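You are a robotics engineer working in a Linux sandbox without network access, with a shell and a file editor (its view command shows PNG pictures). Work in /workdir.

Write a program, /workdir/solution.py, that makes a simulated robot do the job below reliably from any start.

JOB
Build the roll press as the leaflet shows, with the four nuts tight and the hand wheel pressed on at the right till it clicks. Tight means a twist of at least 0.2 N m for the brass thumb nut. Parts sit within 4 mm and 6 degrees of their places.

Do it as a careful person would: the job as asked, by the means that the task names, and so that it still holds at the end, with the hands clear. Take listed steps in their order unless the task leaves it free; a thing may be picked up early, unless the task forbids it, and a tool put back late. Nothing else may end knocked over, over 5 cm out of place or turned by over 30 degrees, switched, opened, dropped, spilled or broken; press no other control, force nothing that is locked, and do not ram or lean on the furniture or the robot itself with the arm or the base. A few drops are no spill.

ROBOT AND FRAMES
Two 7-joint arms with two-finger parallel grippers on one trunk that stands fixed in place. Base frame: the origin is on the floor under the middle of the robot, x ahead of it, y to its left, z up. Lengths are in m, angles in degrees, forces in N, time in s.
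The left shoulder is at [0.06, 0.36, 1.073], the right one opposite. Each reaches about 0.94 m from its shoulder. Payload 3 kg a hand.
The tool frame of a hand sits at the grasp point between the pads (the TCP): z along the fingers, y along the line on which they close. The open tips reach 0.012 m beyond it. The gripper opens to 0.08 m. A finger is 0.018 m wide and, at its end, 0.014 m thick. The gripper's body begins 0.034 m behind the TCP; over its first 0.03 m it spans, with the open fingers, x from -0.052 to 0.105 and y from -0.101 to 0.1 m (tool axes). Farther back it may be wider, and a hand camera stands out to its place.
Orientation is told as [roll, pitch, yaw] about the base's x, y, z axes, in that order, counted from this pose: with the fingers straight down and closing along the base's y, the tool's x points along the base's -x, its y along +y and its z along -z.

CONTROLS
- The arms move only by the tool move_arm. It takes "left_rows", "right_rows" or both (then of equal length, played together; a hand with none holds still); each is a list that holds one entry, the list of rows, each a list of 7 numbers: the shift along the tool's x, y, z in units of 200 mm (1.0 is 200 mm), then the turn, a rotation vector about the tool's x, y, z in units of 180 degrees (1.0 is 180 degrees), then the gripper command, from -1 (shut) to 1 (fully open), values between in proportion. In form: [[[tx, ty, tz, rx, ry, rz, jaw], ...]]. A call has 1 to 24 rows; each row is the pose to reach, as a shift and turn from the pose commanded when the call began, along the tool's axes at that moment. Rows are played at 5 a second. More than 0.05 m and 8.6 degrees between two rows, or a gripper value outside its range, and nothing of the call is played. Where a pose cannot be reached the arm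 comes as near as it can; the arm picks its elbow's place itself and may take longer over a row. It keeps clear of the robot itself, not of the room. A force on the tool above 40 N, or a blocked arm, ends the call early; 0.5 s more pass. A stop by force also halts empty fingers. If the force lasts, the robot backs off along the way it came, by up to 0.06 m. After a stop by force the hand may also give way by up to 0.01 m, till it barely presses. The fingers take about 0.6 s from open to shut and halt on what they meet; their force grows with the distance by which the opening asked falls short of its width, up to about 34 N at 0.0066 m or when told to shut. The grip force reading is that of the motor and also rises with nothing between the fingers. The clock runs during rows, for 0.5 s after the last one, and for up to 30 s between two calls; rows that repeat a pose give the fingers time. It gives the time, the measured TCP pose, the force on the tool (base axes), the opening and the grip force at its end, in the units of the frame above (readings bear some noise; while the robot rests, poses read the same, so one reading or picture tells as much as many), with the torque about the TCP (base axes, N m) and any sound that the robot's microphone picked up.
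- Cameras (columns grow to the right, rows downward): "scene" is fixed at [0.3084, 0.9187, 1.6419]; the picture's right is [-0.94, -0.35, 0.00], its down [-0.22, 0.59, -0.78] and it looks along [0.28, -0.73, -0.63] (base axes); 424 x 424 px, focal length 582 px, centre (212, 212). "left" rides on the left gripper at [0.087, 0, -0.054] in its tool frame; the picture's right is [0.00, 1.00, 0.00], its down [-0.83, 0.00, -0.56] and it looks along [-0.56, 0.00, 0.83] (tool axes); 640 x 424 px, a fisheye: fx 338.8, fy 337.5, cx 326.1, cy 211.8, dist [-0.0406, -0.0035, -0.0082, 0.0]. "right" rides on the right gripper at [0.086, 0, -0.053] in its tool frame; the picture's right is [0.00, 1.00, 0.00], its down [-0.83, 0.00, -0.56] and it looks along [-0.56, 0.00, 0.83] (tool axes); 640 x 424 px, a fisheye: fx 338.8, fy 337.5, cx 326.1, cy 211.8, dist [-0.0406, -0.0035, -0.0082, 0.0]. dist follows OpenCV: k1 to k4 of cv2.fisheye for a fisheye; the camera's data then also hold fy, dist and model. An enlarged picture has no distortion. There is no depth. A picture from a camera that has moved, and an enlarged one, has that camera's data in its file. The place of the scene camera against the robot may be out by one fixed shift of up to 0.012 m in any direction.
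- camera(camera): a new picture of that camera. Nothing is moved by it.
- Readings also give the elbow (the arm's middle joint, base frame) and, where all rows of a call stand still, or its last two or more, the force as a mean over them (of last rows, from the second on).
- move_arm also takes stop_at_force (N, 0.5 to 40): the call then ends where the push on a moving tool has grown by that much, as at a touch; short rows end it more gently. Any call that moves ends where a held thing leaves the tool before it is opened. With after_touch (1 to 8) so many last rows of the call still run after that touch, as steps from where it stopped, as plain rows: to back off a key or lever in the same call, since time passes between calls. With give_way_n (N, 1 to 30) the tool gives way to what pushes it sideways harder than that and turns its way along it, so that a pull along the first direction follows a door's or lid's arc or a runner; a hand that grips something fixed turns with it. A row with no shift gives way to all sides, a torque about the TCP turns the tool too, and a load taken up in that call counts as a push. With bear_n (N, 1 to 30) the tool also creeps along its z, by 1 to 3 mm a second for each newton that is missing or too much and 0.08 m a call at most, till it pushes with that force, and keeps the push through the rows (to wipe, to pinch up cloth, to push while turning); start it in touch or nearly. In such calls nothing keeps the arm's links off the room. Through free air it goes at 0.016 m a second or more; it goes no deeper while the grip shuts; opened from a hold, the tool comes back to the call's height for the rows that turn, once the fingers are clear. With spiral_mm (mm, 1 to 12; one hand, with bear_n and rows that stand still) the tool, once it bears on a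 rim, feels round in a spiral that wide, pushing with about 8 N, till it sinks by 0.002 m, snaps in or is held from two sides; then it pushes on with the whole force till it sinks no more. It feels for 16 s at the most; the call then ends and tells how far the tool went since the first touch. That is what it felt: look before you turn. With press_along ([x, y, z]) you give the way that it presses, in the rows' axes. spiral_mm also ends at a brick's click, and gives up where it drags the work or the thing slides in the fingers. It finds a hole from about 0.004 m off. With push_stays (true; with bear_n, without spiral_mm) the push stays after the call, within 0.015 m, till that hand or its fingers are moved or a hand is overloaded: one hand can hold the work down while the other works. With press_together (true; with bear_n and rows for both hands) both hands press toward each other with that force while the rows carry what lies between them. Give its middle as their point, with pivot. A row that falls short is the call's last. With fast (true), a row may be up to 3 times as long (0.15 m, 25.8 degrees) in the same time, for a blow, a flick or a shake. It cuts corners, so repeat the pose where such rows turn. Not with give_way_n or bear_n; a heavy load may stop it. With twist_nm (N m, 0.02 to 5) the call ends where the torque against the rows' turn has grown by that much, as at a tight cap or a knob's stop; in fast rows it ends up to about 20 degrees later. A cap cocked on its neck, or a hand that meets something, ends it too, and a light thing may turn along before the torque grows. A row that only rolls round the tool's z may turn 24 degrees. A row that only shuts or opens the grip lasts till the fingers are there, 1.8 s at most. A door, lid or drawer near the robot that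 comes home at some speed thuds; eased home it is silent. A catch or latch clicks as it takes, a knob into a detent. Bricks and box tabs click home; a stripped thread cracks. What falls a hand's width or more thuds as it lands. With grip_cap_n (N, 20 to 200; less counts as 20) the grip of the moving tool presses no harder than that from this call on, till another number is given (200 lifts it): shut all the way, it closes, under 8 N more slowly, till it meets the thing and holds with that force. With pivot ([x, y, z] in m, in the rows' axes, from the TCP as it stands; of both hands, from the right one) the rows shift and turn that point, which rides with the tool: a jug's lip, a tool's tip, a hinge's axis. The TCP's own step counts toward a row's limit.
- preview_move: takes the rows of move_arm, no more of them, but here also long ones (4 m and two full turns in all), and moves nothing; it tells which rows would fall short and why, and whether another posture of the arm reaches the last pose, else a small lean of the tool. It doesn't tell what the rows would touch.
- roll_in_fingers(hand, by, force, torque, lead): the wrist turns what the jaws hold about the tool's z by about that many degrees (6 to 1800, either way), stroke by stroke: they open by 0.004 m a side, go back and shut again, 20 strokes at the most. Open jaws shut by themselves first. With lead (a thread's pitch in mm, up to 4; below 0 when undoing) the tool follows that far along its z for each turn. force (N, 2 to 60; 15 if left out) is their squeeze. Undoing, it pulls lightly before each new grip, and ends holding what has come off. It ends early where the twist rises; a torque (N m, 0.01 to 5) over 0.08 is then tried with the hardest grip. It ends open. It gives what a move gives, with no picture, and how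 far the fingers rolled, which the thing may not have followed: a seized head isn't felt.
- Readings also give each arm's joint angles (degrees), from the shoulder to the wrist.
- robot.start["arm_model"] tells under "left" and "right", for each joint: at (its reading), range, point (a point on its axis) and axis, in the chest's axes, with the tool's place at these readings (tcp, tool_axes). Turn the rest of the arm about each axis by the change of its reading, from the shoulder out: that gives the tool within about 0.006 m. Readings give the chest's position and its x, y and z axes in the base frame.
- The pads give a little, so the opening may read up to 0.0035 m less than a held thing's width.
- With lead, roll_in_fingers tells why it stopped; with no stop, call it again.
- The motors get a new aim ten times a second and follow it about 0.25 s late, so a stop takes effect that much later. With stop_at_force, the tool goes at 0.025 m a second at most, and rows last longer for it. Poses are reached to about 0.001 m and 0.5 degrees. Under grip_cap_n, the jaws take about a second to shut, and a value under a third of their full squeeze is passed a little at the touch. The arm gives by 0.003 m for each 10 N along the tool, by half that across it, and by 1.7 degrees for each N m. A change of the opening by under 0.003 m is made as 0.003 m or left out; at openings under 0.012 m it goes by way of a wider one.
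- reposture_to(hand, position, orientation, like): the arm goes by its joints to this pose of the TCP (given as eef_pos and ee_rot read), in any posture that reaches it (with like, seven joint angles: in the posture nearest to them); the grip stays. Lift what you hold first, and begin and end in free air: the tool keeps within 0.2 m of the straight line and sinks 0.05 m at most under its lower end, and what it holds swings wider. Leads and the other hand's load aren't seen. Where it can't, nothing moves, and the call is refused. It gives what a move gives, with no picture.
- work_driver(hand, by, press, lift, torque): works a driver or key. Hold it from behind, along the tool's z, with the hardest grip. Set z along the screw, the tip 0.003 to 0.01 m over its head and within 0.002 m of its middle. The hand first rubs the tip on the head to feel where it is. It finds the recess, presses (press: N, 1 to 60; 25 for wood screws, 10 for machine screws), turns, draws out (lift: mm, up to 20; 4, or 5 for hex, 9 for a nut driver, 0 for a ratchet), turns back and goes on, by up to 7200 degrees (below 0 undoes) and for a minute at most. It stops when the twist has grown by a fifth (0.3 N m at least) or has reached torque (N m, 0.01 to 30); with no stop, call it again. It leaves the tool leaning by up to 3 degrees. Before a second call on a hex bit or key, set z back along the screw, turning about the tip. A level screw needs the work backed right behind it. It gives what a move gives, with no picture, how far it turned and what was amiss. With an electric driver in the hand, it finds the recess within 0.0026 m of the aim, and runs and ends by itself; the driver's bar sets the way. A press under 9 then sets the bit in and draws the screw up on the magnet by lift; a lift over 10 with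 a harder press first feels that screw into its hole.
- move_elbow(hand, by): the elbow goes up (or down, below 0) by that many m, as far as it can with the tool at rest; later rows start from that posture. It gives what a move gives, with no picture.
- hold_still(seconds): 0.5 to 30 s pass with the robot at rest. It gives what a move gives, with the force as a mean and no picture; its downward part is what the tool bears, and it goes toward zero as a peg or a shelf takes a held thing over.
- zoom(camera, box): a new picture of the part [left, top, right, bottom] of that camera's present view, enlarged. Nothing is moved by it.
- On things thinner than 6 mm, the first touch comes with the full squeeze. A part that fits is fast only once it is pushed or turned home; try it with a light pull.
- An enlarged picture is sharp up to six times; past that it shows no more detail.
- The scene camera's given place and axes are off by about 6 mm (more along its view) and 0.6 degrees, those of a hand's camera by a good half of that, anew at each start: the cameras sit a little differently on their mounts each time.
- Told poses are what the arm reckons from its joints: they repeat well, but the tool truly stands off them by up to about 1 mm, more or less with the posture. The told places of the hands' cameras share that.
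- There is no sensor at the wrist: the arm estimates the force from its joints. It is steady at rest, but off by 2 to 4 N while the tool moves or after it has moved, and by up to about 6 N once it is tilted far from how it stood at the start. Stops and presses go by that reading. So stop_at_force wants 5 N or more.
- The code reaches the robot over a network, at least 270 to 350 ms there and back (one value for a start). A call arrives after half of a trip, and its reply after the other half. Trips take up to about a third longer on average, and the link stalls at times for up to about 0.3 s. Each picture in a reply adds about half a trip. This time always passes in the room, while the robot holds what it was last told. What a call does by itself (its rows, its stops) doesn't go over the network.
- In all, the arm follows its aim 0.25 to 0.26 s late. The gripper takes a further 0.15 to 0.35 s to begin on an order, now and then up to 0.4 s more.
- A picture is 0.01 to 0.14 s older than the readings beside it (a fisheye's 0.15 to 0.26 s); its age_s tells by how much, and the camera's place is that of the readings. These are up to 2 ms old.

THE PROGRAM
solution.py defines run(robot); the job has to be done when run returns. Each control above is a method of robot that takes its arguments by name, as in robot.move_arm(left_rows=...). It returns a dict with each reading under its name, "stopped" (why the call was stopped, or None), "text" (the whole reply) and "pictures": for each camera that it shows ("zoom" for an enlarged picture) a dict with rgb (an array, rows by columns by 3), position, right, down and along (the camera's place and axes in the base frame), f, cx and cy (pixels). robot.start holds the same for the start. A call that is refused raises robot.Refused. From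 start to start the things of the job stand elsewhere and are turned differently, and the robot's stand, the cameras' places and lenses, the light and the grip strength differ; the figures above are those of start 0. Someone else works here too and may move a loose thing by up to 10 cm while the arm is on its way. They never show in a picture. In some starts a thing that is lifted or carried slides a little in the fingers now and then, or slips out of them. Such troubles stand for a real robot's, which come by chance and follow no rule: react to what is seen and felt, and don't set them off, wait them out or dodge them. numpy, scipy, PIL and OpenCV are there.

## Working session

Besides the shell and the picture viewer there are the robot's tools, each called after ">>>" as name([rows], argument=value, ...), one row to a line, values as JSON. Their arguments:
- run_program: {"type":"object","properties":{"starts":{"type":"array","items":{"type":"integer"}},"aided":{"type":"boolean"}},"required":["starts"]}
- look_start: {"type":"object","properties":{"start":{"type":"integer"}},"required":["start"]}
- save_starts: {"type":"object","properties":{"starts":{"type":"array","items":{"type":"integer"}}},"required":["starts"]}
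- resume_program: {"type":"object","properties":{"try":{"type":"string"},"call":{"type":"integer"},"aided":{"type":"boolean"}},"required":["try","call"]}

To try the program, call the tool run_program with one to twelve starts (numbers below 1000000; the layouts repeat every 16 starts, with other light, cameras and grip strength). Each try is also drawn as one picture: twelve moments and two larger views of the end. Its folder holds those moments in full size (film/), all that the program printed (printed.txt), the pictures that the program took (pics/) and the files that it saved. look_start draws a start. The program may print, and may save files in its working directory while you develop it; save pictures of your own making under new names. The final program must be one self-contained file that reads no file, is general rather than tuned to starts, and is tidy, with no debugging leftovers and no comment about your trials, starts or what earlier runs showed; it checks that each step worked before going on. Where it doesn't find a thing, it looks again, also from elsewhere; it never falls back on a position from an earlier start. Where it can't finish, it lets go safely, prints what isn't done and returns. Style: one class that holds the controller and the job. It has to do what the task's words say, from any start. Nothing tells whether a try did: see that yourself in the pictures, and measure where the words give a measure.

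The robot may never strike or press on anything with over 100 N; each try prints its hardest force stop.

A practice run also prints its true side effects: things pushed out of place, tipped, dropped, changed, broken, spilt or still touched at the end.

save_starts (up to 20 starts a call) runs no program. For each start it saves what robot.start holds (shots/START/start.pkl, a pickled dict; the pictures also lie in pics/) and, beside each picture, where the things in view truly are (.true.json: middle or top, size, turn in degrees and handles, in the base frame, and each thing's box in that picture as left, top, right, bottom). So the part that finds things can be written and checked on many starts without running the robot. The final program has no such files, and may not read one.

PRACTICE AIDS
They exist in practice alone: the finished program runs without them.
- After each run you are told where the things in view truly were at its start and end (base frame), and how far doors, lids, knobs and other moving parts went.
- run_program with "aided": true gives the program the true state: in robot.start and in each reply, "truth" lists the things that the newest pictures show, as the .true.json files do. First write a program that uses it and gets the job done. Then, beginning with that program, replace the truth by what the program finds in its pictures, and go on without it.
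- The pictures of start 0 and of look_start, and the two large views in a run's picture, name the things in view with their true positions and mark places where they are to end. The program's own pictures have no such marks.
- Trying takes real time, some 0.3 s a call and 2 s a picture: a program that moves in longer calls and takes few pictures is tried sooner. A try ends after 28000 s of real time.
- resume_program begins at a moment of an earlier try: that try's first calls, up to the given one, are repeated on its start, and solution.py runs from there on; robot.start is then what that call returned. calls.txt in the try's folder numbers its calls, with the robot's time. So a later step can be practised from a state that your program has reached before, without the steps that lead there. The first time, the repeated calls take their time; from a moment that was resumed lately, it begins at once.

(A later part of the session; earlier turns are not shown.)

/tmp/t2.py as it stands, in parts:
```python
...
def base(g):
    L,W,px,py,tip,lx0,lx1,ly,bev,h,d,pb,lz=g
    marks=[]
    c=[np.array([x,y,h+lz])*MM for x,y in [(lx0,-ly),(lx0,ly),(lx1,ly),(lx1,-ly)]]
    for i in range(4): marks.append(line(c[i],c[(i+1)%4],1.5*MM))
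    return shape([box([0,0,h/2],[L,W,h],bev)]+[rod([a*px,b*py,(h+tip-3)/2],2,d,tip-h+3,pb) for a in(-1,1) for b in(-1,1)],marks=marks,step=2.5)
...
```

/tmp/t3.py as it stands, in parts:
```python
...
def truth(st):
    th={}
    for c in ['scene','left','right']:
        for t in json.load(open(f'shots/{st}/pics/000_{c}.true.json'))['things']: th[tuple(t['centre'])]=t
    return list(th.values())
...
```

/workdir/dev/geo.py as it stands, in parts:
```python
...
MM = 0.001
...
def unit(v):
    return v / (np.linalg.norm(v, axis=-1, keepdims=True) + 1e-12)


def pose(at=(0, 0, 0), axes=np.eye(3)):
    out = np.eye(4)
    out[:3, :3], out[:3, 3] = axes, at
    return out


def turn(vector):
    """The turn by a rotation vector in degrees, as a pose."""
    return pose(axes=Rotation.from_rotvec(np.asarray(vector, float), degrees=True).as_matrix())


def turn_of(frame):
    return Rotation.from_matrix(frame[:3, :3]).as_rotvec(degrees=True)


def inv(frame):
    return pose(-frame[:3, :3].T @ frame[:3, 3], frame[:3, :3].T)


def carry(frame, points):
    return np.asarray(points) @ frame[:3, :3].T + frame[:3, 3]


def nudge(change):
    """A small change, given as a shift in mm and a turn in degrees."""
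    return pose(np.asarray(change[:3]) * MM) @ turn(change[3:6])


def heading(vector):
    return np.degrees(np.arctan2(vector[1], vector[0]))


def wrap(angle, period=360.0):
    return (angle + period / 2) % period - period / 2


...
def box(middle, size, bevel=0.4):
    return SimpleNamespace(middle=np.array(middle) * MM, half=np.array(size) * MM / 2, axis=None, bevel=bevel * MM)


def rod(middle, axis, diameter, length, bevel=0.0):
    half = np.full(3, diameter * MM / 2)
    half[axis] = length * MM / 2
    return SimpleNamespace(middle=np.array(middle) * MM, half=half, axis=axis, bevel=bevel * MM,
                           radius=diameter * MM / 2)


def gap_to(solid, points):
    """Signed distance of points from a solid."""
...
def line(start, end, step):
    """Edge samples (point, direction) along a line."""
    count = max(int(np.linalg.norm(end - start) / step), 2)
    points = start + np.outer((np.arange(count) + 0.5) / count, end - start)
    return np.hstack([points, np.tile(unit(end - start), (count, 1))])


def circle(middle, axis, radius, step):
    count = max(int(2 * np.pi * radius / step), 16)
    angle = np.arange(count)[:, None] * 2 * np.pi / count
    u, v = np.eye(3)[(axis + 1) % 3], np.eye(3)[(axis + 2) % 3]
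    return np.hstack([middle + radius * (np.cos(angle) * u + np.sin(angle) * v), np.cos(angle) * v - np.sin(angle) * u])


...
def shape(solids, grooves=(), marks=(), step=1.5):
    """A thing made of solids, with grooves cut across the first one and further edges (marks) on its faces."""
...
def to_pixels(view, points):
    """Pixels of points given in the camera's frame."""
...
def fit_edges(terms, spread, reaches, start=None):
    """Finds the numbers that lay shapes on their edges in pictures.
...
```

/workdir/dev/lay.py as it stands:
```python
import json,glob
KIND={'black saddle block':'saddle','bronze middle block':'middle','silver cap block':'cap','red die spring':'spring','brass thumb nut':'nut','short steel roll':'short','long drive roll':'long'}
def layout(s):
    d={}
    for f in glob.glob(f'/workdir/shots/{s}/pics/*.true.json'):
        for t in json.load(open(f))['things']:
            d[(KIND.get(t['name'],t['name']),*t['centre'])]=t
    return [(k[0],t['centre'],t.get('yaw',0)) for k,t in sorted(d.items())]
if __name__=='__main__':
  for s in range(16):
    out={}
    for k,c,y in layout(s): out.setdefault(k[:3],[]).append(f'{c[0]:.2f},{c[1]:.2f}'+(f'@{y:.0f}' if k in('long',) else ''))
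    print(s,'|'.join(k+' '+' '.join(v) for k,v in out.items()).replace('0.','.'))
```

View /workdir/v/m.png

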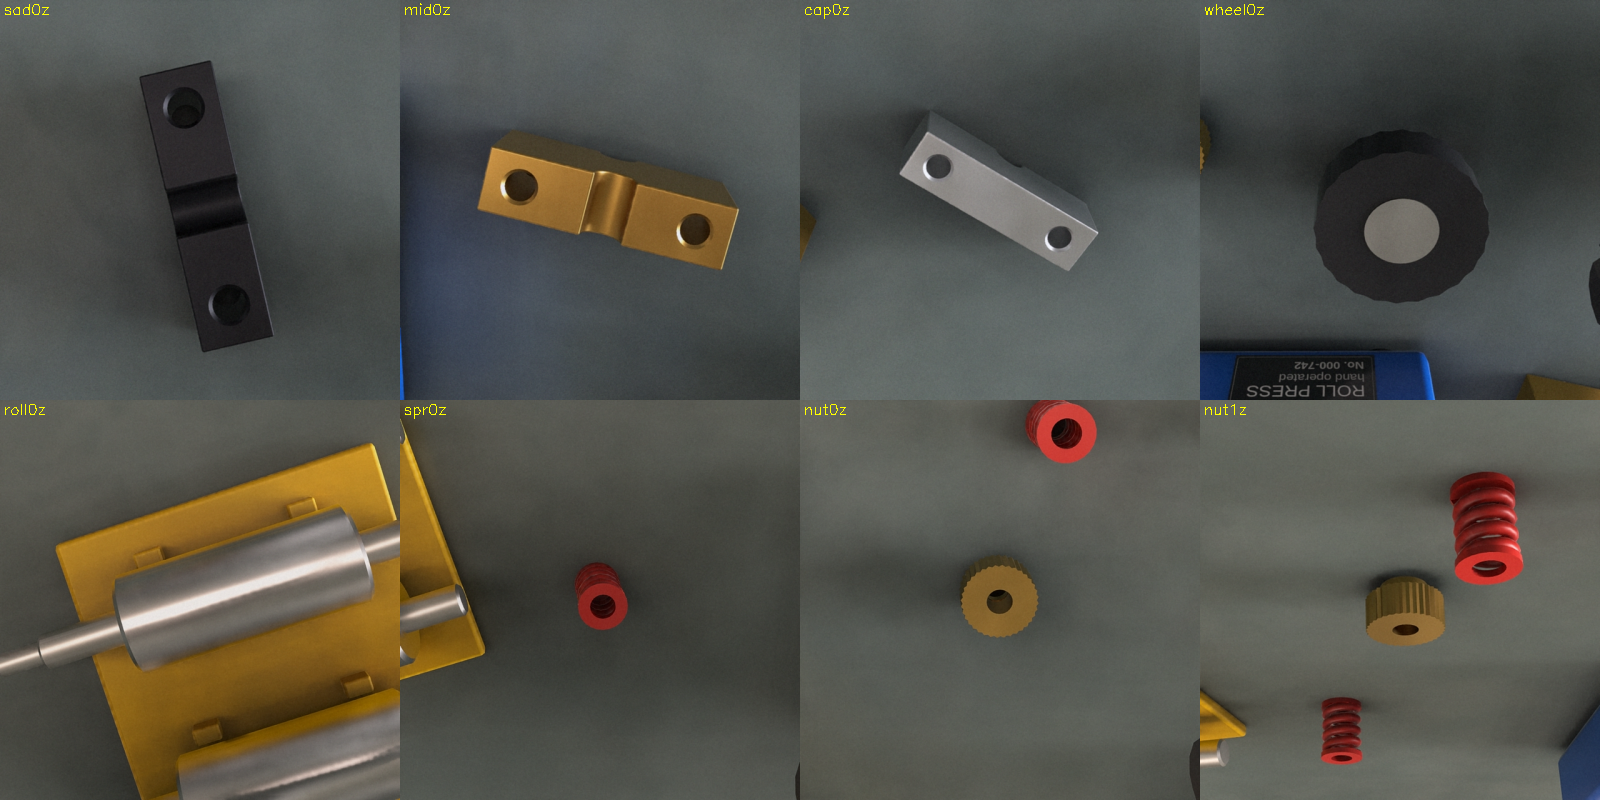

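```bash
cd /workdir; cat > dev/kit.py <<'E'


# ---------------------------------------------------------------- the kit, in mm; a part's frame sits at its middle

DOWN = pose(axes=np.diag([-1.0, 1.0, -1.0]))
POST_TIP = 130 * MM
BASE_HEIGHT = 40 * MM


def ring(middle, axis, diameter):
    return circle(np.array(middle) * MM, axis, diameter * MM / 2, 1.5 * MM)


def skin(solids, step=4 * MM):
    """Points spread over the surface of solids."""
    found = []
    for solid in solids:
        ticks = [np.linspace(-half, half, int(np.ceil(2 * half / step)) + 1) for half in solid.half]
        points = np.stack(np.meshgrid(*ticks), -1).reshape(-1, 3)
        points = points[(np.abs(points) > solid.half - 1e-6).any(1)]
        if solid.axis is not None:
            flat = np.arange(3) != solid.axis
            across = np.linalg.norm(points[:, flat], axis=1, keepdims=True)
            points[:, flat] *= solid.radius / np.maximum(across, solid.radius)
        found.append(points + solid.middle)
    return np.vstack(found)


def spins(axis, step=15):
    return [turn(angle * axis) for angle in range(0, 360, step)]


def grip(tool, width, cost, mounts=False):
    """A way to hold a part: the tool's pose in the part's frame, and whether it can be mounted so."""
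    return SimpleNamespace(tool=tool, width=width * MM, cost=cost, mounts=mounts)


def top_grips(height, width, pitches, weight):
    """Grips from above that take the part as it is to be mounted."""
    return [grip(pose([0, 0, (height + lift) * MM]) @ DOWN @ turn(pitch * Y), width,
                 weight * abs(pitch) + 2 * lift, mounts=True) for pitch in pitches for lift in (0, 3)]


def all_round_grips(facing, width, backs, cost, middle=(0, 0, 0)):
    """Grips from every side that close along one line."""
    return [grip(pose(np.array(middle) * MM) @ facing @ spin @ pose(-back * MM * Z), width, cost + back)
            for spin in spins(Y) for back in backs]


def kind(thing, colour, same, rests, grips):
    """A kind of part: the turns that leave it the same, its poses at rest on a table, and its grips."""
    points = skin(thing.solids)
    rests = [pose(-carry(rest, points)[:, 2].min() * Z) @ rest for rest in map(turn, rests)]
    return SimpleNamespace(shape=thing, colour=colour, points=points, same=np.array(same), rests=rests,
                           grips=sorted(grips, key=lambda hold: hold.cost))


def block_kind(height, grooved, colour):
    holes = [ring([x, 0, side * height / 2], 2, 10.5) for x in (-27, 27) for side in (-1, 1)]
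    grooves = [rod([0, 0, side * height / 2], 1, 13, 20) for side in grooved]
    same, rests = spins(Z, 180), [0 * X, 90 * X, 90 * Y, 180 * X]
    if len(grooved) == 2:
        same, rests = same + [spin @ turn(180 * X) for spin in same], rests[:3]
    grips = (top_grips(height / 2 - 8, 20, range(-35, 36, 5), 1.0) + all_round_grips(DOWN, 20, (4, 10, 24), 50)
             + all_round_grips(turn(90 * X), height, (8, 24), 50) + all_round_grips(turn(90 * Z), 76, (4, 10), 70))
    return kind(shape([box([0, 0, 0], [76, 20, height], 0.7)], grooves, holes), colour, same, rests, grips)


def round_kind(solids, marks, colour, grips, two_ways=False):
    same, rests = spins(Z), [0 * X, 90 * X, 180 * X]
    if two_ways:
        same, rests = same + [spin @ turn(180 * X) for spin in same], rests[:2]
    return kind(shape(solids, marks=marks), colour, same, rests, grips)


def roll_kind(journals, same):
    grips = [grip(pose([0, 0, 3 * MM]) @ turn(side * Z) @ DOWN @ turn(pitch * Y), 34, abs(pitch), mounts=True)
             for side in (-90, 90) for pitch in range(-30, 31, 10)]
    return kind(shape([rod([0, 0, 0], 1, 34, 80, 1.0), *journals]), "steel", same, [0 * X], grips)


KINDS = {
    "saddle": block_kind(28, [1], "dark"),
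    "middle": block_kind(35, [-1, 1], "gold"),
    "cap": block_kind(25, [-1], "steel"),
    "short roll": roll_kind([rod([0, 0, 0], 1, 11.7, 127, 0.8)],
                            spins(Y, 5) + [spin @ turn(180 * Z) for spin in spins(Y, 5)]),
    "long roll": roll_kind([rod([0, -3.2, 0], 1, 11.7, 133.4, 0.8), rod([0, -78, 0], 1, 8, 17, 0.6)], spins(Y, 5)),
    "spring": round_kind([rod([0, 0, 0], 2, 18, 25)], [ring([0, 0, z], 2, 9.2) for z in (-12.5, 12.5)], "red",
                         top_grips(5.5, 18, range(-35, 36, 5), 1.0) + all_round_grips(DOWN, 18, (4, 10), 50), True),
    "nut": round_kind([rod([0, 0, 2.5], 2, 25.7, 11), rod([0, 0, -5.5], 2, 15.5, 5)],
                      [ring([0, 0, z], 2, 8.7) for z in (-8, 8)], "gold",
                      top_grips(6.5, 25.7, (-3, 0, 3), 5.0) + all_round_grips(DOWN, 25.7, (4, 8), 50, (0, 0, 2.5))),
    "wheel": round_kind([rod([0, 0, 9], 2, 51.3, 14), rod([0, 0, -7], 2, 23.7, 18)], [ring([0, 0, 16], 2, 22.1)],
                        "dark", top_grips(9, 51.3, (-35, -25, 25, 35), 0.5)
                        + all_round_grips(DOWN, 51.3, (0, 6), 50, (0, 0, 9))),
}

POSTS = [np.array([x, y, 0]) * MM for x in (-27, 27) for y in (-51.7, 51.7)]
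LABEL = np.array([[-57.1, -30, 0], [-43.8, -30, 0], [-43.8, 30, 0], [-57.1, 30, 0]]) * MM
BASE = shape([box([0, 0, -20.35], [119.3, 169.2, 40.7], 4.3)]
             + [rod(post / MM + 62.3 * Z, 2, 7.75, 136, 0.95) for post in POSTS],
             marks=[line(a, b, 2.5 * MM) for a, b in zip(LABEL, np.roll(LABEL, 1, 0))], step=2.5)
BASE_POINTS = np.vstack([skin(BASE.solids[:1], 8 * MM), skin(BASE.solids[1:], 6 * MM)])


def steps():
    """The leaflet's steps in their order: each part's kind and its pose on the base."""
    def pair(name, height):
        return [(name, pose([0, post[1], height * MM])) for post in POSTS[:2]]

    def four(name, height):
        return [(name, pose(post + height * MM * Z)) for post in POSTS[::-1]]

    return [*pair("saddle", 14), ("short roll", pose(27.5 * MM * Z)), *pair("middle", 45.5),
            ("long roll", pose(62.5 * MM * Z)), *pair("cap", 75.5), *four("spring", 100.5), *four("nut", 121),
            ("wheel", pose([0, -86 * MM, 62.5 * MM]) @ turn(90 * X))]


# ---------------------------------------------------------------- the arms

SIDES = {"left": 1, "right": -1}
SHOULDERS = {hand: np.array([0.06, side * 0.36, 1.073]) for hand, side in SIDES.items()}
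PALM = [box([0, 0, -47], [46, 204, 26]), box([0, 0, -105], [64, 204, 90]), box([-40, 0, -72.5], [24, 40, 39]),
        box([52.5, 0, -86.5], [55, 14, 43]), box([89.5, 0, -64.5], [35, 30, 35]),
        rod([0, 0, -125], 2, 90, 50), rod([0, 0, -205], 2, 130, 110)]


def fingers(opening):
    """The solids of both fingers in the tool's frame."""
    return [box([0, side * (opening / MM / 2 + out), z], size) for side in (-1, 1)
            for out, z, size in ((7.25, 1.5, [18, 14.5, 21]), (14.5, -15.5, [20, 15, 13]), (20.5, -29, [22, 13, 14]))]


def tool_pose(at, yaw=0.0, lean=(0.0, 0.0)):
    """A tool pose from its yaw and the rotation vector (x, y) that leans it."""
    return pose(at) @ turn([*lean, 0]) @ turn(yaw * Z) @ DOWN


def wrist_middle(hand, at):
    """The yaw in the middle of the wrist's range."""
    return heading(at - SHOULDERS[hand]) - 45 * SIDES[hand]


def tool_numbers(hand, tool):
    """Place, yaw (within the wrist's range) and lean of a tool pose."""
    axis = np.cross(-Z, tool[:3, 2])
    lean = unit(axis) * np.degrees(np.arctan2(np.linalg.norm(axis), -tool[2, 2]))
    middle = wrist_middle(hand, tool[:3, 3])
    yaw = middle + wrap(heading((turn(-lean) @ tool @ DOWN)[:3, 0]) - middle)
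    return np.array([*tool[:3, 3], yaw, *lean[:2]])


def spare_reach(hand, tools):
    """How much farther the arm could stretch at these tool poses."""
    wrist = tools[..., :3, 3] - 0.207 * tools[..., :3, 2] - SHOULDERS[hand]
    along = (wrist * tools[..., :3, 2]).sum(-1)
    return 0.7193 - np.hypot(along, np.sqrt((wrist ** 2).sum(-1) - along ** 2) - 0.088)


def lowest(solids, frame):
    return min(carry(frame, solid.middle)[2] - np.abs(frame[2, :3]) @ solid.half for solid in solids)


def clearance(solids, frame, points):
    """The least distance between solids, posed by the frame, and points."""
    points = carry(inv(frame), points)
    return min(gap_to(solid, points).min(initial=1.0) for solid in solids)
E
cat > dev/t1.py <<'E'


class Dev:
    def __init__(self, robot):
        self.robot = robot
        self.read = dict(robot.start)
        self.jaw = {h: self.read[h + "_grip_width"] for h in SIDES}
        self.logf = open("log.txt", "w"); self.n = 0
        self.fix = {h: np.eye(4) for h in SIDES}
        self.bases = {}
        self.truth = {}

    def log(self, *a):
        print(*a, file=self.logf, flush=True)

    def tool(self, hand):
        axes = Rotation.from_euler("xyz", self.read[hand + "_ee_rot"], degrees=True).as_matrix()
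        return pose(self.read[hand + "_eef_pos"], axes) @ DOWN

    def note(self, hand, reply, tag):
        self.read.update(reply)
        r = self.read
        self.log(f"{tag} t={r['t']} {hand[0]}", np.round(np.array(r[hand + '_eef_pos']) * 1000, 1), r[hand + "_ee_rot"], "F", r[hand + "_contact_force"], "T", r[hand + "_wrist_torque"],
                 "w", r[hand + "_grip_width"], r[hand + "_grasp_force"], "STOP", reply["stopped"], "|", reply["text"].split("\nt:")[0][:400] if not reply["text"].startswith("t:") else "", [f"{k}={v}" for k,v in reply.items() if k not in self.robot.start and k not in ('truth','pictures')])

    def play(self, hand, path, tag="", **options):
        for first in range(0, len(path), 24):
            back = inv(self.tool(hand))
            rows = [[*map(float, (back @ p)[:3, 3] / 0.2), *map(float, turn_of(back @ p) / 180), float(np.clip(self.jaw[hand] / 0.04 - 1, -1, 1))] for p in path[first:first + 24]]
            reply = self.robot.move_arm(**{hand + "_rows": [rows]}, **options)
            self.note(hand, reply, tag)
            if reply["stopped"]:
                return reply["stopped"]

    def between(self, hand, tools, step=0.04):
        nums = [tool_numbers(hand, t) for t in tools]
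        path = []
        for a, b in zip(nums, nums[1:]):
            d = b - a
            n = int(max(np.linalg.norm(d[:3]) / step, (abs(d[3]) + np.linalg.norm(d[4:])) / 7.5)) + 1
            path += [tool_pose(v[:3], v[3], v[4:]) for v in np.linspace(a, b, n + 1)[1:]]
        return path

    def move(self, hand, *tools, step=0.04, hold=0, tag="move", **options):
        return self.play(hand, self.between(hand, [self.tool(hand), *tools], step) + [tools[-1]] * hold, tag, **options)

    def set_jaw(self, hand, opening, rows=2):
        self.jaw[hand] = opening
        self.play(hand, [self.tool(hand)] * rows, "jaw")

    def view(self, hand, box=None, name=""):
        reply = self.robot.camera(camera=hand) if box is None else self.robot.zoom(camera=hand, box=[int(v) for v in box])
        pc = reply["pictures"][hand if box is None else "zoom"]
        self.read.update(reply)
        for t in reply.get("truth") or []:
            self.truth[(t["name"], *t["centre"])] = t
        pc = dict(pc); pc["readings"] = {k: v for k, v in self.read.items() if k not in ("pictures", "text", "arm_model")}
        self.n += 1
        pickle.dump(pc, open(f"v{self.n:03d}_{name}.pkl", "wb"))
        self.log("pic", self.n, name, [k for k in reply if k not in ('pictures','truth')][:5])
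        return mkview(pc)

    def zoom(self, hand, points, name=""):
        wide = self.wide[hand]
        px = to_pixels(wide, carry(inv(self.tool(hand) @ self.mount[hand] @ self.fix[hand]), points))
        lo, hi = px.min(0) - 14, px.max(0) + 14
        return self.view(hand, [*np.clip(lo, 0, [600, 384]), *np.clip(hi, 40, [640, 424])], name)

    def inreach(self, hand, tool, spare=0.015):
        tool = tool.copy()
        while spare_reach(hand, tool) < spare:
            tool[:2, 3] += 0.004 * unit((SHOULDERS[hand] - tool[:3, 3])[:2])
        return tool

    def park(self, hand):
        t = self.tool(hand)
        self.move(hand, self.inreach(hand, pose(max(1.0 - t[2, 3], 0) * Z) @ t, 0.003), tool_pose([0.45, 0.45 * SIDES[hand], 1.07]), tag="park")

    def calibrate(self, B):
        self.wide = {h: mkview(self.robot.start["pictures"][h]) for h in SIDES}
        self.mount = {h: inv(self.tool(h)) @ self.wide[h].told for h in SIDES}
        self.park("right")
        for hand, s in SIDES.items():
            terms = []
            for d, yaw, pitch in (((-.04, s * .03, .19), 0, 0), ((-.01, s * .07, .2), -s * 90, 0), ((-.06, -s * .03, .2), s * 55, 0), ((-.13, 0, .17), 0, -22)):
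                self.move(hand, self.inreach(hand, tool_pose(B[:3, 3] + d, yaw, (0, pitch))), hold=1)
                v = self.zoom(hand, carry(B, BASE_POINTS), "cal")
                cover = [(shape(fingers(0.08)), inv(self.mount[hand]))]
                terms.append((v, BASE, lambda n, v=v: inv(v.told @ nudge(n[:6])) @ B @ nudge([*n[6:9], 0, 0, n[9]]), cover))
            n, shares = fit_edges(terms, [4, 4, 6, .5, .5, .5, 20, 20, 20, 5], [10, 8, 6, 4, 3, 2, 1.5, 1, 1])
            self.fix[hand] = nudge(n[:6]); self.bases[hand] = B @ nudge([*n[6:9], 0, 0, n[9]])
            self.log("cal", hand, n.round(2), np.round(shares, 2))
            self.park(hand)

    def refine(self, hand, name, P):
        K = KINDS[name]
        v = self.zoom(hand, carry(P, K.points), "pick_" + name[:4])
        cam = inv(v.told @ self.fix[hand])
        place = lambda n: pose(P[:3, 3] + [n[0] * MM, n[1] * MM, 0]) @ turn(n[2] * Z) @ pose(axes=P[:3, :3])
        n, sh = fit_edges([(v, K.shape, lambda n: cam @ place(n), [])], [5, 5, 5], [4, 3, 2, 1.5, 1, 1])
        self.log("refine", name, n.round(2), np.round(sh, 2))
        return place(n)

    def inhand(self, hand, name, held):
        K = KINDS[name]
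        v = self.zoom(hand, carry(self.tool(hand) @ held, K.points), "held_" + name[:4])
        cam = inv(self.mount[hand] @ self.fix[hand])
        cover = [(shape(fingers(self.read[hand + "_grip_width"])), cam)]
        n, sh = fit_edges([(v, K.shape, lambda n: cam @ nudge(n) @ held, cover)], [3, .5, 3, .5, 4, .5], [4, 3, 2, 1.5, 1, 1])
        self.log("inhand", name, n.round(2), np.round(sh, 2))
        return nudge(n) @ held

    def best(self, hand, name, P, G, depth):
        K = KINDS[name]
        out = []
        for g in K.grips:
            if not g.mounts: continue
            ends = []
            for F, lifts in ((P, (0, .055)), (G, depth)):
                opts = []
                for t in F @ K.same @ g.tool:
                    n = tool_numbers(hand, t)
                    sp = min(spare_reach(hand, pose(l * Z) @ t) for l in lifts)
                    if abs(n[3] - wrist_middle(hand, n[:3])) > 150 or sp < 0.004 or np.linalg.norm(n[4:]) > 70: continue
                    if F is P and lowest(fingers(g.width + .016) + PALM, t) < 0.742: continue
                    opts.append((np.linalg.norm(n[4:]) * (1 if name != 'wheel' else 0) + abs(n[3] - heading(n[:3] - SHOULDERS[hand])) * 0.05 + max(0, 0.02 - sp) * 1000, t))
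                ends.append(min(opts, key=lambda o: o[0]) if opts else None)
            if all(ends): out.append((g.cost + ends[0][0] + ends[1][0], g, ends[0][1], ends[1][1]))
        return min(out, key=lambda o: o[0]) if out else None

    def pick(self, hand, name, P, g, t):
        self.jaw[hand] = min(g.width + 0.016, 0.08)
        hover = pose(0.055 * Z) @ t
        high = hover.copy(); high[2, 3] = 0.97
        here = self.tool(hand); up = here.copy(); up[2, 3] = max(0.97, here[2, 3])
        self.move(hand, self.inreach(hand, up, 0.002), self.inreach(hand, high, 0.002), hover, hold=1, tag="hover")
        P2 = self.refine(hand, name, P)
        t = P2 @ inv(P) @ t
        self.move(hand, pose(0.02 * Z) @ t, tag="near")
        self.move(hand, t, tag="down", stop_at_force=10)
        self.set_jaw(hand, 0)
        held = inv(self.tool(hand)) @ P2
        self.move(hand, pose(0.03 * Z) @ self.tool(hand), step=0.015, tag="lift")
        return held

    def mount_part(self, name, P, goal):
        K = KINDS[name]
        opts = []
        for hand in SIDES:
            G = self.bases[hand] @ goal
            over = self.bases[hand][2, 3] + POST_TIP + 0.008 - carry(G, K.points)[:, 2].min()
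            b = self.best(hand, name, P, G, (over, 0 if "roll" in name else over - 0.03))
            if b: opts.append((b[0], hand, b, G, over))
        if not opts:
            self.log("NO PLAN", name, P[:3, 3]); return False
        _, hand, (cost, g, t, t2), G, over = min(opts, key=lambda o: o[0])
        self.log("=====", name, hand, round(cost, 1), tool_numbers(hand, t).round(3), tool_numbers(hand, t2).round(3))
        other = "left" if hand == "right" else "right"
        if self.tool(other)[0, 3] > 0.5: self.park(other)
        held = self.pick(hand, name, P, g, t)
        G = t2 @ inv(t) @ P
        up = self.tool(hand); up[2, 3] = t2[2, 3] + over + 0.015
        self.move(hand, self.inreach(hand, up, 0.002), pose((over + 0.015) * Z) @ t2, pose(over * Z) @ t2, hold=1, tag="carry")
        held = self.inhand(hand, name, held)
        t2 = G @ inv(held)
        self.move(hand, pose(over * Z) @ t2, hold=1, tag="align")
        B = self.bases[hand]
        if name == "nut":
            self.move(hand, t2, tag="insert", stop_at_force=6)
            self.zoom(hand, carry(G, K.points * 2), "nut0")
            for i in range(6):
                r = self.robot.roll_in_fingers(hand=hand, by=1800 if i else 360, lead=1.25, torque=0.3, force=15)
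                self.note(hand, r, "roll"); self.log(r["text"][:200], '...', r["text"][-300:])
                self.zoom(hand, carry(G, K.points * 2), "nut1")
                self.log([t for t in self.read.get("truth", []) if "nut" in t["name"] and t["centre"][2] > 0.8])
                if r["stopped"] or "twist" in r["text"]: break
        else:
            depth = 0
            pts = carry(B, BASE_POINTS)
            while clearance(PALM, pose(depth * Z) @ t2, pts) < 0.003 and "roll" not in name: depth += 0.001
            self.move(hand, pose(depth * Z) @ t2, tag="insert", stop_at_force=10)
        self.set_jaw(hand, min(g.width + (0.008 if "roll" in name else 0.016), 0.08), 3)
        t = self.tool(hand); t[2, 3] = 0.95
        self.move(hand, t, hold=1, tag="leave")
        v = self.zoom(hand, carry(G, K.points), "done_" + name[:4])
        self.log([t for t in self.read.get("truth", []) if t["centre"][2] > 0.78])
        return True


def run(robot):
    d = Dev(robot)
    d.calibrate(pose([0.78, BY, 0.78]))
    parts = [(k, c, y) for k, c, y in LAYOUT]
    for name, goal in steps()[:-1]:
        for p in list(parts):
            if p[0] == name.split()[0]:
                P = pose(p[1]) @ turn((p[2] + (90 if name in ("saddle", "middle", "cap") else 180 if "roll" in name else 0)) * Z)
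                if d.mount_part(name, P, goal):
                    parts.remove(p); break
        else:
            d.log("stuck at", name)
            if name not in ("nut",): break
    for h in SIDES: d.park(h)
    pickle.dump((d.fix, d.bases, d.mount), open("state.pkl", "wb"))
E
cat > dev/mk1.py <<'E'
import sys; sys.path.insert(0,'/workdir/dev')
from lay import layout
s=int(sys.argv[1]); by=float(sys.argv[2])
mk='''
import pickle
np.set_printoptions(suppress=True,precision=3,linewidth=250)
def mkview(pc):
    A=np.stack([pc['right'],pc['down'],pc['along']],1); u,_,vt=np.linalg.svd(A)
    lab=cv2.cvtColor(pc['rgb'].astype(np.float32)/255,cv2.COLOR_RGB2Lab)
    return SimpleNamespace(rgb=pc['rgb'],lab=lab,told=pose(pc['position'],u@vt),focal=np.array([pc['f'],pc.get('fy',pc['f'])]),centre=np.array([pc['cx'],pc['cy']])-0.5,dist=pc.get('dist'),pc=pc)
'''
open('/workdir/solution.py','w').write(open('/workdir/dev/geo.py').read()+open('/workdir/dev/kit.py').read()+mk+f'LAYOUT={layout(s)!r}\nBY={by}\n'+''.join(open('/workdir/dev/'+f).read() for f in sys.argv[3:]))
E
cat > dev/chk1.py <<'E'
import sys; sys.path.insert(0,'/workdir'); sys.path.insert(0,'/workdir/dev')
from solution import *
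from lay import layout
d=Dev.__new__(Dev)
BYS={0:-.1,2:-.1,4:-.1,11:-.1,14:-.1,1:.1,8:.1,12:.1,7:.2}
for s in (3,5,6,9,11,14):
    B=pose([.78,BYS.get(s,0),.78]); out=[]
    for k,c,y in layout(s):
        name=k+' roll' if k in('short','long') else k
        P = pose(c) @ turn((y + (90 if name in ("saddle", "middle", "cap") else 180 if "roll" in name else 0)) * Z)
        r=''
        for n,goal in steps():
            if n!=name: continue
            G=B@goal; over=.78+.138-carry(G,KINDS[name].points)[:,2].min()
            r+=''.join(h[0] for h in SIDES if d.best(h,name,P,G,(over,0 if 'roll' in name else over-.03))) or '-'
            r+=','
        out.append(k[:3]+':'+r)
    print(s,' '.join(out))
E
python3 dev/mk1.py 6 0 t1.py; time python3 dev/chk1.py
```

```text
3 cap:l,l, cap:l,l, lon:r, mid:lr,lr, mid:l,l, nut:-,r,r,r, nut:l,r,lr,lr, nut:-,r,r,r, nut:-,r,r,r, sad:l,l, sad:l,l, sho:-, spr:lr,lr,lr,lr, spr:r,r,r,r, spr:lr,lr,lr,lr, spr:lr,lr,lr,lr,
5 cap:lr,lr, cap:l,l, lon:r, mid:l,l, mid:l,l, nut:-,r,r,r, nut:l,r,lr,lr, nut:-,r,r,r, nut:-,r,r,r, sad:l,l, sad:l,l, sho:r, spr:lr,lr,lr,lr, spr:lr,lr,lr,lr, spr:r,r,r,r, spr:r,r,r,r,
6 cap:l,l, cap:l,l, lon:r, mid:l,l, mid:l,l, nut:-,r,r,r, nut:l,r,lr,lr, nut:-,r,r,r, nut:-,r,r,r, sad:l,l, sad:-,-, sho:r, spr:lr,lr,lr,lr, spr:lr,lr,lr,lr, spr:r,r,r,r, spr:r,r,r,r,
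9 cap:l,l, cap:l,l, lon:r, mid:l,l, mid:l,l, nut:-,r,r,r, nut:-,r,r,r, nut:-,r,r,r, nut:l,r,lr,lr, sad:lr,lr, sad:l,l, sho:r, spr:lr,lr,lr,lr, spr:lr,lr,lr,lr, spr:lr,lr,lr,lr, spr:r,r,r,r,
11 cap:-,l, cap:l,l, lon:r, mid:l,l, mid:l,l, nut:r,r,r,r, nut:r,r,r,r, nut:r,r,r,r, nut:r,r,r,r, sad:-,l, sad:l,l, sho:r, spr:lr,r,lr,lr, spr:lr,r,lr,lr, spr:r,r,r,r, spr:r,r,r,r,
14 cap:lr,lr, cap:lr,lr, lon:r, mid:l,l, mid:l,l, nut:r,r,r,r, nut:r,r,r,r, nut:r,r,r,r, nut:r,r,r,r, sad:l,l, sad:l,l, sho:r, spr:lr,r,lr,lr, spr:r,r,r,r, spr:r,r,r,r, spr:r,r,r,r,
real	0m44.982s
user	0m45.049s
sys	0m0.052s
```

```bash
cd /workdir; python3 dev/mk1.py 14 -0.1 t1.py
```

```text
(no output)
```

>>> run_program(starts=[14], aided=true)

```text
start 14: the program ran to its end; ended at 858 s after 267 calls; force stops 8, the hardest at 42 N; side effects: rp cap1 on the floor; picture: runs/006_start14/film.png
truly, at the start (base frame, m): black saddle block middle [0.767, 0.42, 0.754], turned 142.0 degrees; black saddle block middle [0.815, 0.314, 0.754], turned 175.0 degrees; bronze middle block middle [0.588, 0.375, 0.757], turned 32.0 degrees; bronze middle block middle [0.697, 0.255, 0.757], turned 43.0 degrees; silver cap block middle [0.697, 0.065, 0.752], turned -77.0 degrees; silver cap block middle [0.628, -0.049, 0.752], turned -108.0 degrees; short steel roll middle [0.82, -0.404, 0.763], turned -178.0 degrees; long drive roll middle [0.754, -0.417, 0.763], turned -178.0 degrees; red die spring middle [0.638, -0.125, 0.752], turned 55.0 degrees; red die spring middle [0.759, -0.28, 0.752], turned 83.0 degrees; red die spring middle [0.915, -0.274, 0.752], turned -151.0 degrees; red die spring middle [0.841, -0.53, 0.752], turned -147.0 degrees; brass thumb nut middle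 [0.674, -0.372, 0.748], turned 145.0 degrees; brass thumb nut middle [0.71, -0.25, 0.748], turned 140.0 degrees; brass thumb nut middle [0.777, -0.527, 0.748], turned -100.0 degrees; brass thumb nut middle [0.695, -0.531, 0.748], turned 16.0 degrees
truly, at the end (base frame, m): black saddle block middle [0.779, -0.152, 0.794], turned 90.0 degrees; black saddle block middle [0.78, -0.048, 0.794], turned 90.0 degrees; bronze middle block middle [0.585, 0.007, 0.75], turned -112.0 degrees; bronze middle block middle [0.77, 0.031, 0.757], turned 82.0 degrees; silver cap block middle [0.697, 0.065, 0.752], turned -77.0 degrees; silver cap block middle [0.161, 0.229, 0.012], turned -164.0 degrees; short steel roll middle [0.779, -0.102, 0.808], turned 180.0 degrees; long drive roll middle [0.791, -0.099, 0.839], turned -178.0 degrees; red die spring middle [0.808, -0.048, 0.863], turned 74.0 degrees; red die spring middle [0.808, -0.152, 0.82], turned 82.0 degrees; red die spring middle [0.753, -0.152, 0.82], turned -135.0 degrees; red die spring middle [0.752, -0.048, 0.82], turned -105.0 degrees; brass thumb nut middle [0.807, -0.048, 0.908], turned 178.0 degrees; brass thumb nut middle [0.753, -0.048, 0.907], turned -50.0 degrees; brass thumb nut middle [0.753, -0.152, 0.9], turned -74.0 degrees; brass thumb nut middle [0.807, -0.152, 0.9], turned 47.0 degrees
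```

```bash
cd /workdir; head -c 7000 runs/006_start14/log.txt | cut -c1-330
```

```text
park t=1.6 r [ 449.8 -449.6 1069.8] [0.1, 0.0, 0.0] F [-0.8, 0.2, 1.2] T [-0.03, -0.16, -0.02] w 0.08 0.1 STOP None |  ["right joints allow a turn about the tool's z of=[180.0, -250.0]"]
move t=4.4 l [722.9 -59.4 970.2] [0.0, -0.1, 0.1] F [-1.9, -2.1, -0.6] T [0.22, -0.1, 0.04] w 0.08 0.0 STOP None |  ["left joints allow a turn about the tool's z of=[250.0, -90.0]"]
pic 1 cal ['stopped', 'text', '1.92 times; it has an f, cx and cy of its own']
move t=8.4 l [745.4 -16.3 980.1] [-0.1, -0.3, -90.1] F [-0.4, -1.4, -1.9] T [0.11, 0.01, 0.09] w 0.08 0.0 STOP None |  ["left joints allow a turn about the tool's z of=[160.0, -180.0]"]
pic 2 cal ['stopped', 'text', '1.87 times; it has an f, cx and cy of its own']
move t=13.9 l [ 688.  -106.8  979.5] [0.2, -0.2, 55.0] F [0.1, -1.4, 0.5] T [0.32, 0.15, 0.11] w 0.08 0.0 STOP None |  ["left joints allow a turn about the tool's z of=[310.0, -30.0]"]
pic 3 cal ['stopped', 'text', '1.41 times; it has an f, cx and cy of its own']
move t=17.7 l [650.1 -99.6 949.9] [-0.3, -21.9, 0.1] F [0.7, -2.0, 0.3] T [0.33, 0.16, 0.12] w 0.08 0.1 STOP None |  ["left joints allow a turn about the tool's z of=[280.0, -100.0]"]
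pic 4 cal ['stopped', 'text', '2.12 times; it has an f, cx and cy of its own']
cal left [ 0.77 -0.8   8.11  0.28  0.35  0.13  0.67  1.79  1.16  0.1 ] [0.81 0.8  0.68 0.7 ]
park t=22.7 l [ 449.1  449.9 1072.2] [0.1, -0.2, 0.0] F [-0.8, -1.2, -0.3] T [0.24, -0.18, 0.03] w 0.08 0.2 STOP None |  ["left joints allow a turn about the tool's z of=[250.0, -180.0]"]
move t=26.3 r [ 740.3 -131.2  969.9] [-0.1, 0.1, 0.0] F [-1.1, 0.5, -0.3] T [0.03, -0.11, 0.1] w 0.08 0.2 STOP None |  ["right joints allow a turn about the tool's z of=[110.0, -250.0]"]
pic 5 cal ['stopped', 'text', '1.94 times; it has an f, cx and cy of its own']
move t=30.3 r [ 770.3 -169.5  980.1] [-0.1, -0.3, 90.0] F [-0.7, 0.9, 1.3] T [-0.08, -0.09, 0.03] w 0.08 0.1 STOP None |  ["right joints allow a turn about the tool's z of=[200.0, -150.0]"]
pic 6 cal ['stopped', 'text', '1.90 times; it has an f, cx and cy of its own']
move t=35.8 r [719.3 -70.  980.5] [0.1, -0.3, -55.0] F [0.5, -1.1, 0.4] T [0.16, 0.09, -0.07] w 0.08 0.1 STOP None |  ["right joints allow a turn about the tool's z of=[40.0, -310.0]"]
pic 7 cal ['stopped', 'text', '1.58 times; it has an f, cx and cy of its own']
move t=39.4 r [650.1 -99.8 949.8] [0.0, -21.8, -0.1] F [0.1, 0.4, 0.9] T [-0.18, 0.12, 0.1] w 0.08 0.2 STOP None |  ["right joints allow a turn about the tool's z of=[130.0, -270.0]"]
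pic 8 cal ['stopped', 'text', '2.12 times; it has an f, cx and cy of its own']
cal right [-0.09 -3.9  -1.8  -0.08 -0.25 -0.14 -0.26  0.61 -1.72 -0.  ] [0.81 0.85 0.85 0.81]
park t=43.5 r [ 449.8 -450.3 1069.7] [0.2, -0.4, 0.4] F [0.4, 1.6, 1.6] T [-0.15, 0.15, 0.13] w 0.08 0.0 STOP None |  ["right joints allow a turn about the tool's z of=[180.0, -240.0]"]
===== saddle left 130.3 [   0.767    0.42     0.76  -128.      27.58   -21.548] [   0.781   -0.15     0.801 -179.904    0.058  -35.   ]
hover t=49.9 l [767.  420.2 931.6] [0.2, 35.0, -127.9] F [1.7, -1.8, 0.2] T [0.2, 0.4, 0.41] w 0.0355 0.0 STOP None |  ["left joints allow a turn about the tool's z of=[120.0, -270.0]"]
hover t=51.5 l [767.2 420.5 815. ] [-0.2, 35.0, -128.2] F [1.3, -1.6, -0.2] T [0.25, 0.25, 0.17] w 0.0355 0.1 STOP None |  ["left joints allow a turn about the tool's z of=[130.0, -270.0]"]
pic 9 pick_sadd ['stopped', 'text', '2.71 times; it has an f, cx and cy of its own']
refine saddle [-0.51  0.94  0.06] [0.89]
near t=53.0 l [766.4 421.2 780.1] [-0.2, 35.0, -128.2] F [0.9, -1.4, -0.2] T [0.26, 0.08, -0.01] w 0.0355 0.1 STOP None |  ["left joints allow a turn about the tool's z of=[140.0, -270.0]"]
down t=54.6 l [767.1 420.8 760.6] [0.4, 35.0, -127.3] F [0.0, -1.6, 0.7] T [0.14, 0.12, 0.22] w 0.0355 0.1 STOP None |  ["left joints allow a turn about the tool's z of=[140.0, -270.0]"]
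jaw t=56.3 l [767.1 420.7 760.6] [0.4, 35.0, -127.3] F [0.4, -1.6, 0.7] T [0.15, 0.09, 0.21] w 0.0199 29.9 STOP None |  ['left_mean force=[-0.02, -1.57, 0.55]', 'right_mean force=[1.83, 0.05, 0.93]', "left joints allow a turn about the tool's z of=[140.0, -270.0]"]
lift t=57.7 l [766.4 420.2 790.3] [0.4, 35.0, -127.3] F [1.3, -2.1, -1.0] T [0.29, 0.24, 0.11] w 0.0199 29.9 STOP None |  ["left joints allow a turn about the tool's z of=[130.0, -270.0]"]
carry t=63.0 l [ 779.6 -150.2  937.2] [-0.2, 35.1, 179.6] F [0.1, -4.1, 0.7] T [0.44, 0.21, 0.23] w 0.0199 30.1 STOP None |  ["left joints allow a turn about the tool's z of=[90.0, -260.0]"]
pic 10 held_sadd ['stopped', 'text', '2.52 times; it has an f, cx and cy of its own']
inhand saddle [-0.41  1.34  0.21  0.12 -0.4  -0.07] [0.98]
align t=64.7 l [ 781.5 -149.3  940.6] [0.7, 35.2, -179.0] F [-0.4, -4.8, 0.1] T [0.51, 0.14, 0.18] w 0.0199 30.0 STOP None |  ["left joints allow a turn about the tool's z of=[90.0, -260.0]"]
insert t=67.4 l [ 780.9 -150.7  895.9] [0.4, 35.4, -179.6] F [0.2, -6.8, -0.1] T [0.38, 0.1, 0.14] w 0.0199 30.0 STOP None |  ["left joints allow a turn about the tool's z of=[90.0, -260.0]"]
jaw t=69.0 l [ 780.7 -148.5  895.8] [0.5, 35.4, -179.6] F [0.9, -3.3, 0.0] T [0.37, 0.19, 0.1] w 0.0359 0.0 STOP None |  ['left_mean force=[0.98, -4.35, 0.17]', 'right_mean force=[-0.2, 0.96, 0.99]', "left joints allow a turn about the tool's z of=[90.0, -260.0]"]
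leave t=70.4 l [ 781.3 -149.4  950.6] [0.5, 35.5, -179.6] F [1.0, -3.7, 1.0] T [0.42, 0.2, 0.15] w 0.0359 0.1 STOP None |  ["left joints allow a turn about the tool's z of=[90.0, -260.0]"]
pic 11 done_sadd ['stopped', 'text', '4.39 times; it has an f, cx and cy of its own']
[{'name': 'black saddle block', 'centre': [0.78, -0.151, 0.794], 'size': [0.02, 0.076, 0.028], 'yaw': 90.0, 'tilt': 0, 'foot_top_z': [0.78, 0.808]}]
===== saddle left 48.1 [ 0.815  0.314  0.76  85.     9.962 -0.872] [  0.781  -0.047   0.801   0.096   0.017 -10.   ]
hover t=76.6 l [798.4 111.3 969.8] [13.2, -10.8, -32.1] F [0.4, -1.8, 0.3] T [0.26, 0.14, 0.13] w 0.0359 0.0 STOP None |  ["left joints allow a turn about the tool's z of=[220.0, -150.0]"]
hover t=82.0 l [815.7 314.  816.2] [0.0, -10.3, 84.9] F [-0.5, -1.2, -0.1] T [0.2, 0.1, 0.08] w 0.0359 0.1 STOP None |  ["left joints allow a turn about the tool's z of=[320.0, -40.0]"]
pic 12 pick_sadd ['stopped', 'text', '2.75 times; it has an f, cx and cy of its own']
refine saddle [-0.34  2.84  0.63] [0.96]
near t=83.6 l [813.9 316.4 779.9] [0.2, -9.9, 85.4] F [-0.1, -1.3, -0.5] T [0.17, 0.14, 0.09] w 0.0359 0.1 STOP None |  ["left joints allow a turn about the tool's z of=[320.0, -40.0]"]
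down t=85.2 l [815.9 317.4 760.2] [-0.3, -10.0, 85.8] F [-0.7, -1.3, 0.7] T [0.22, 0.0, 0.0] w 0.0359 0.0 STOP None |  ["left joints allow a turn about the tool's z of=[320.0, -40.0]"]
jaw t=86.8 l [815.7 317.2 760.1] [-0.2, -10.0, 85.8] F [-0.7, -1.4, 0.8] T [0.2, 0.0, 0.03] w 0.0199 30.2 STOP None |  ['left_mean force=[-0.54, -1.48, 0.79]', 'right_mean force=[0.43, 0.1, 1.94]', "left joints allow a turn about the tool's z of=[320.0, -40.0]"]
lift 
```

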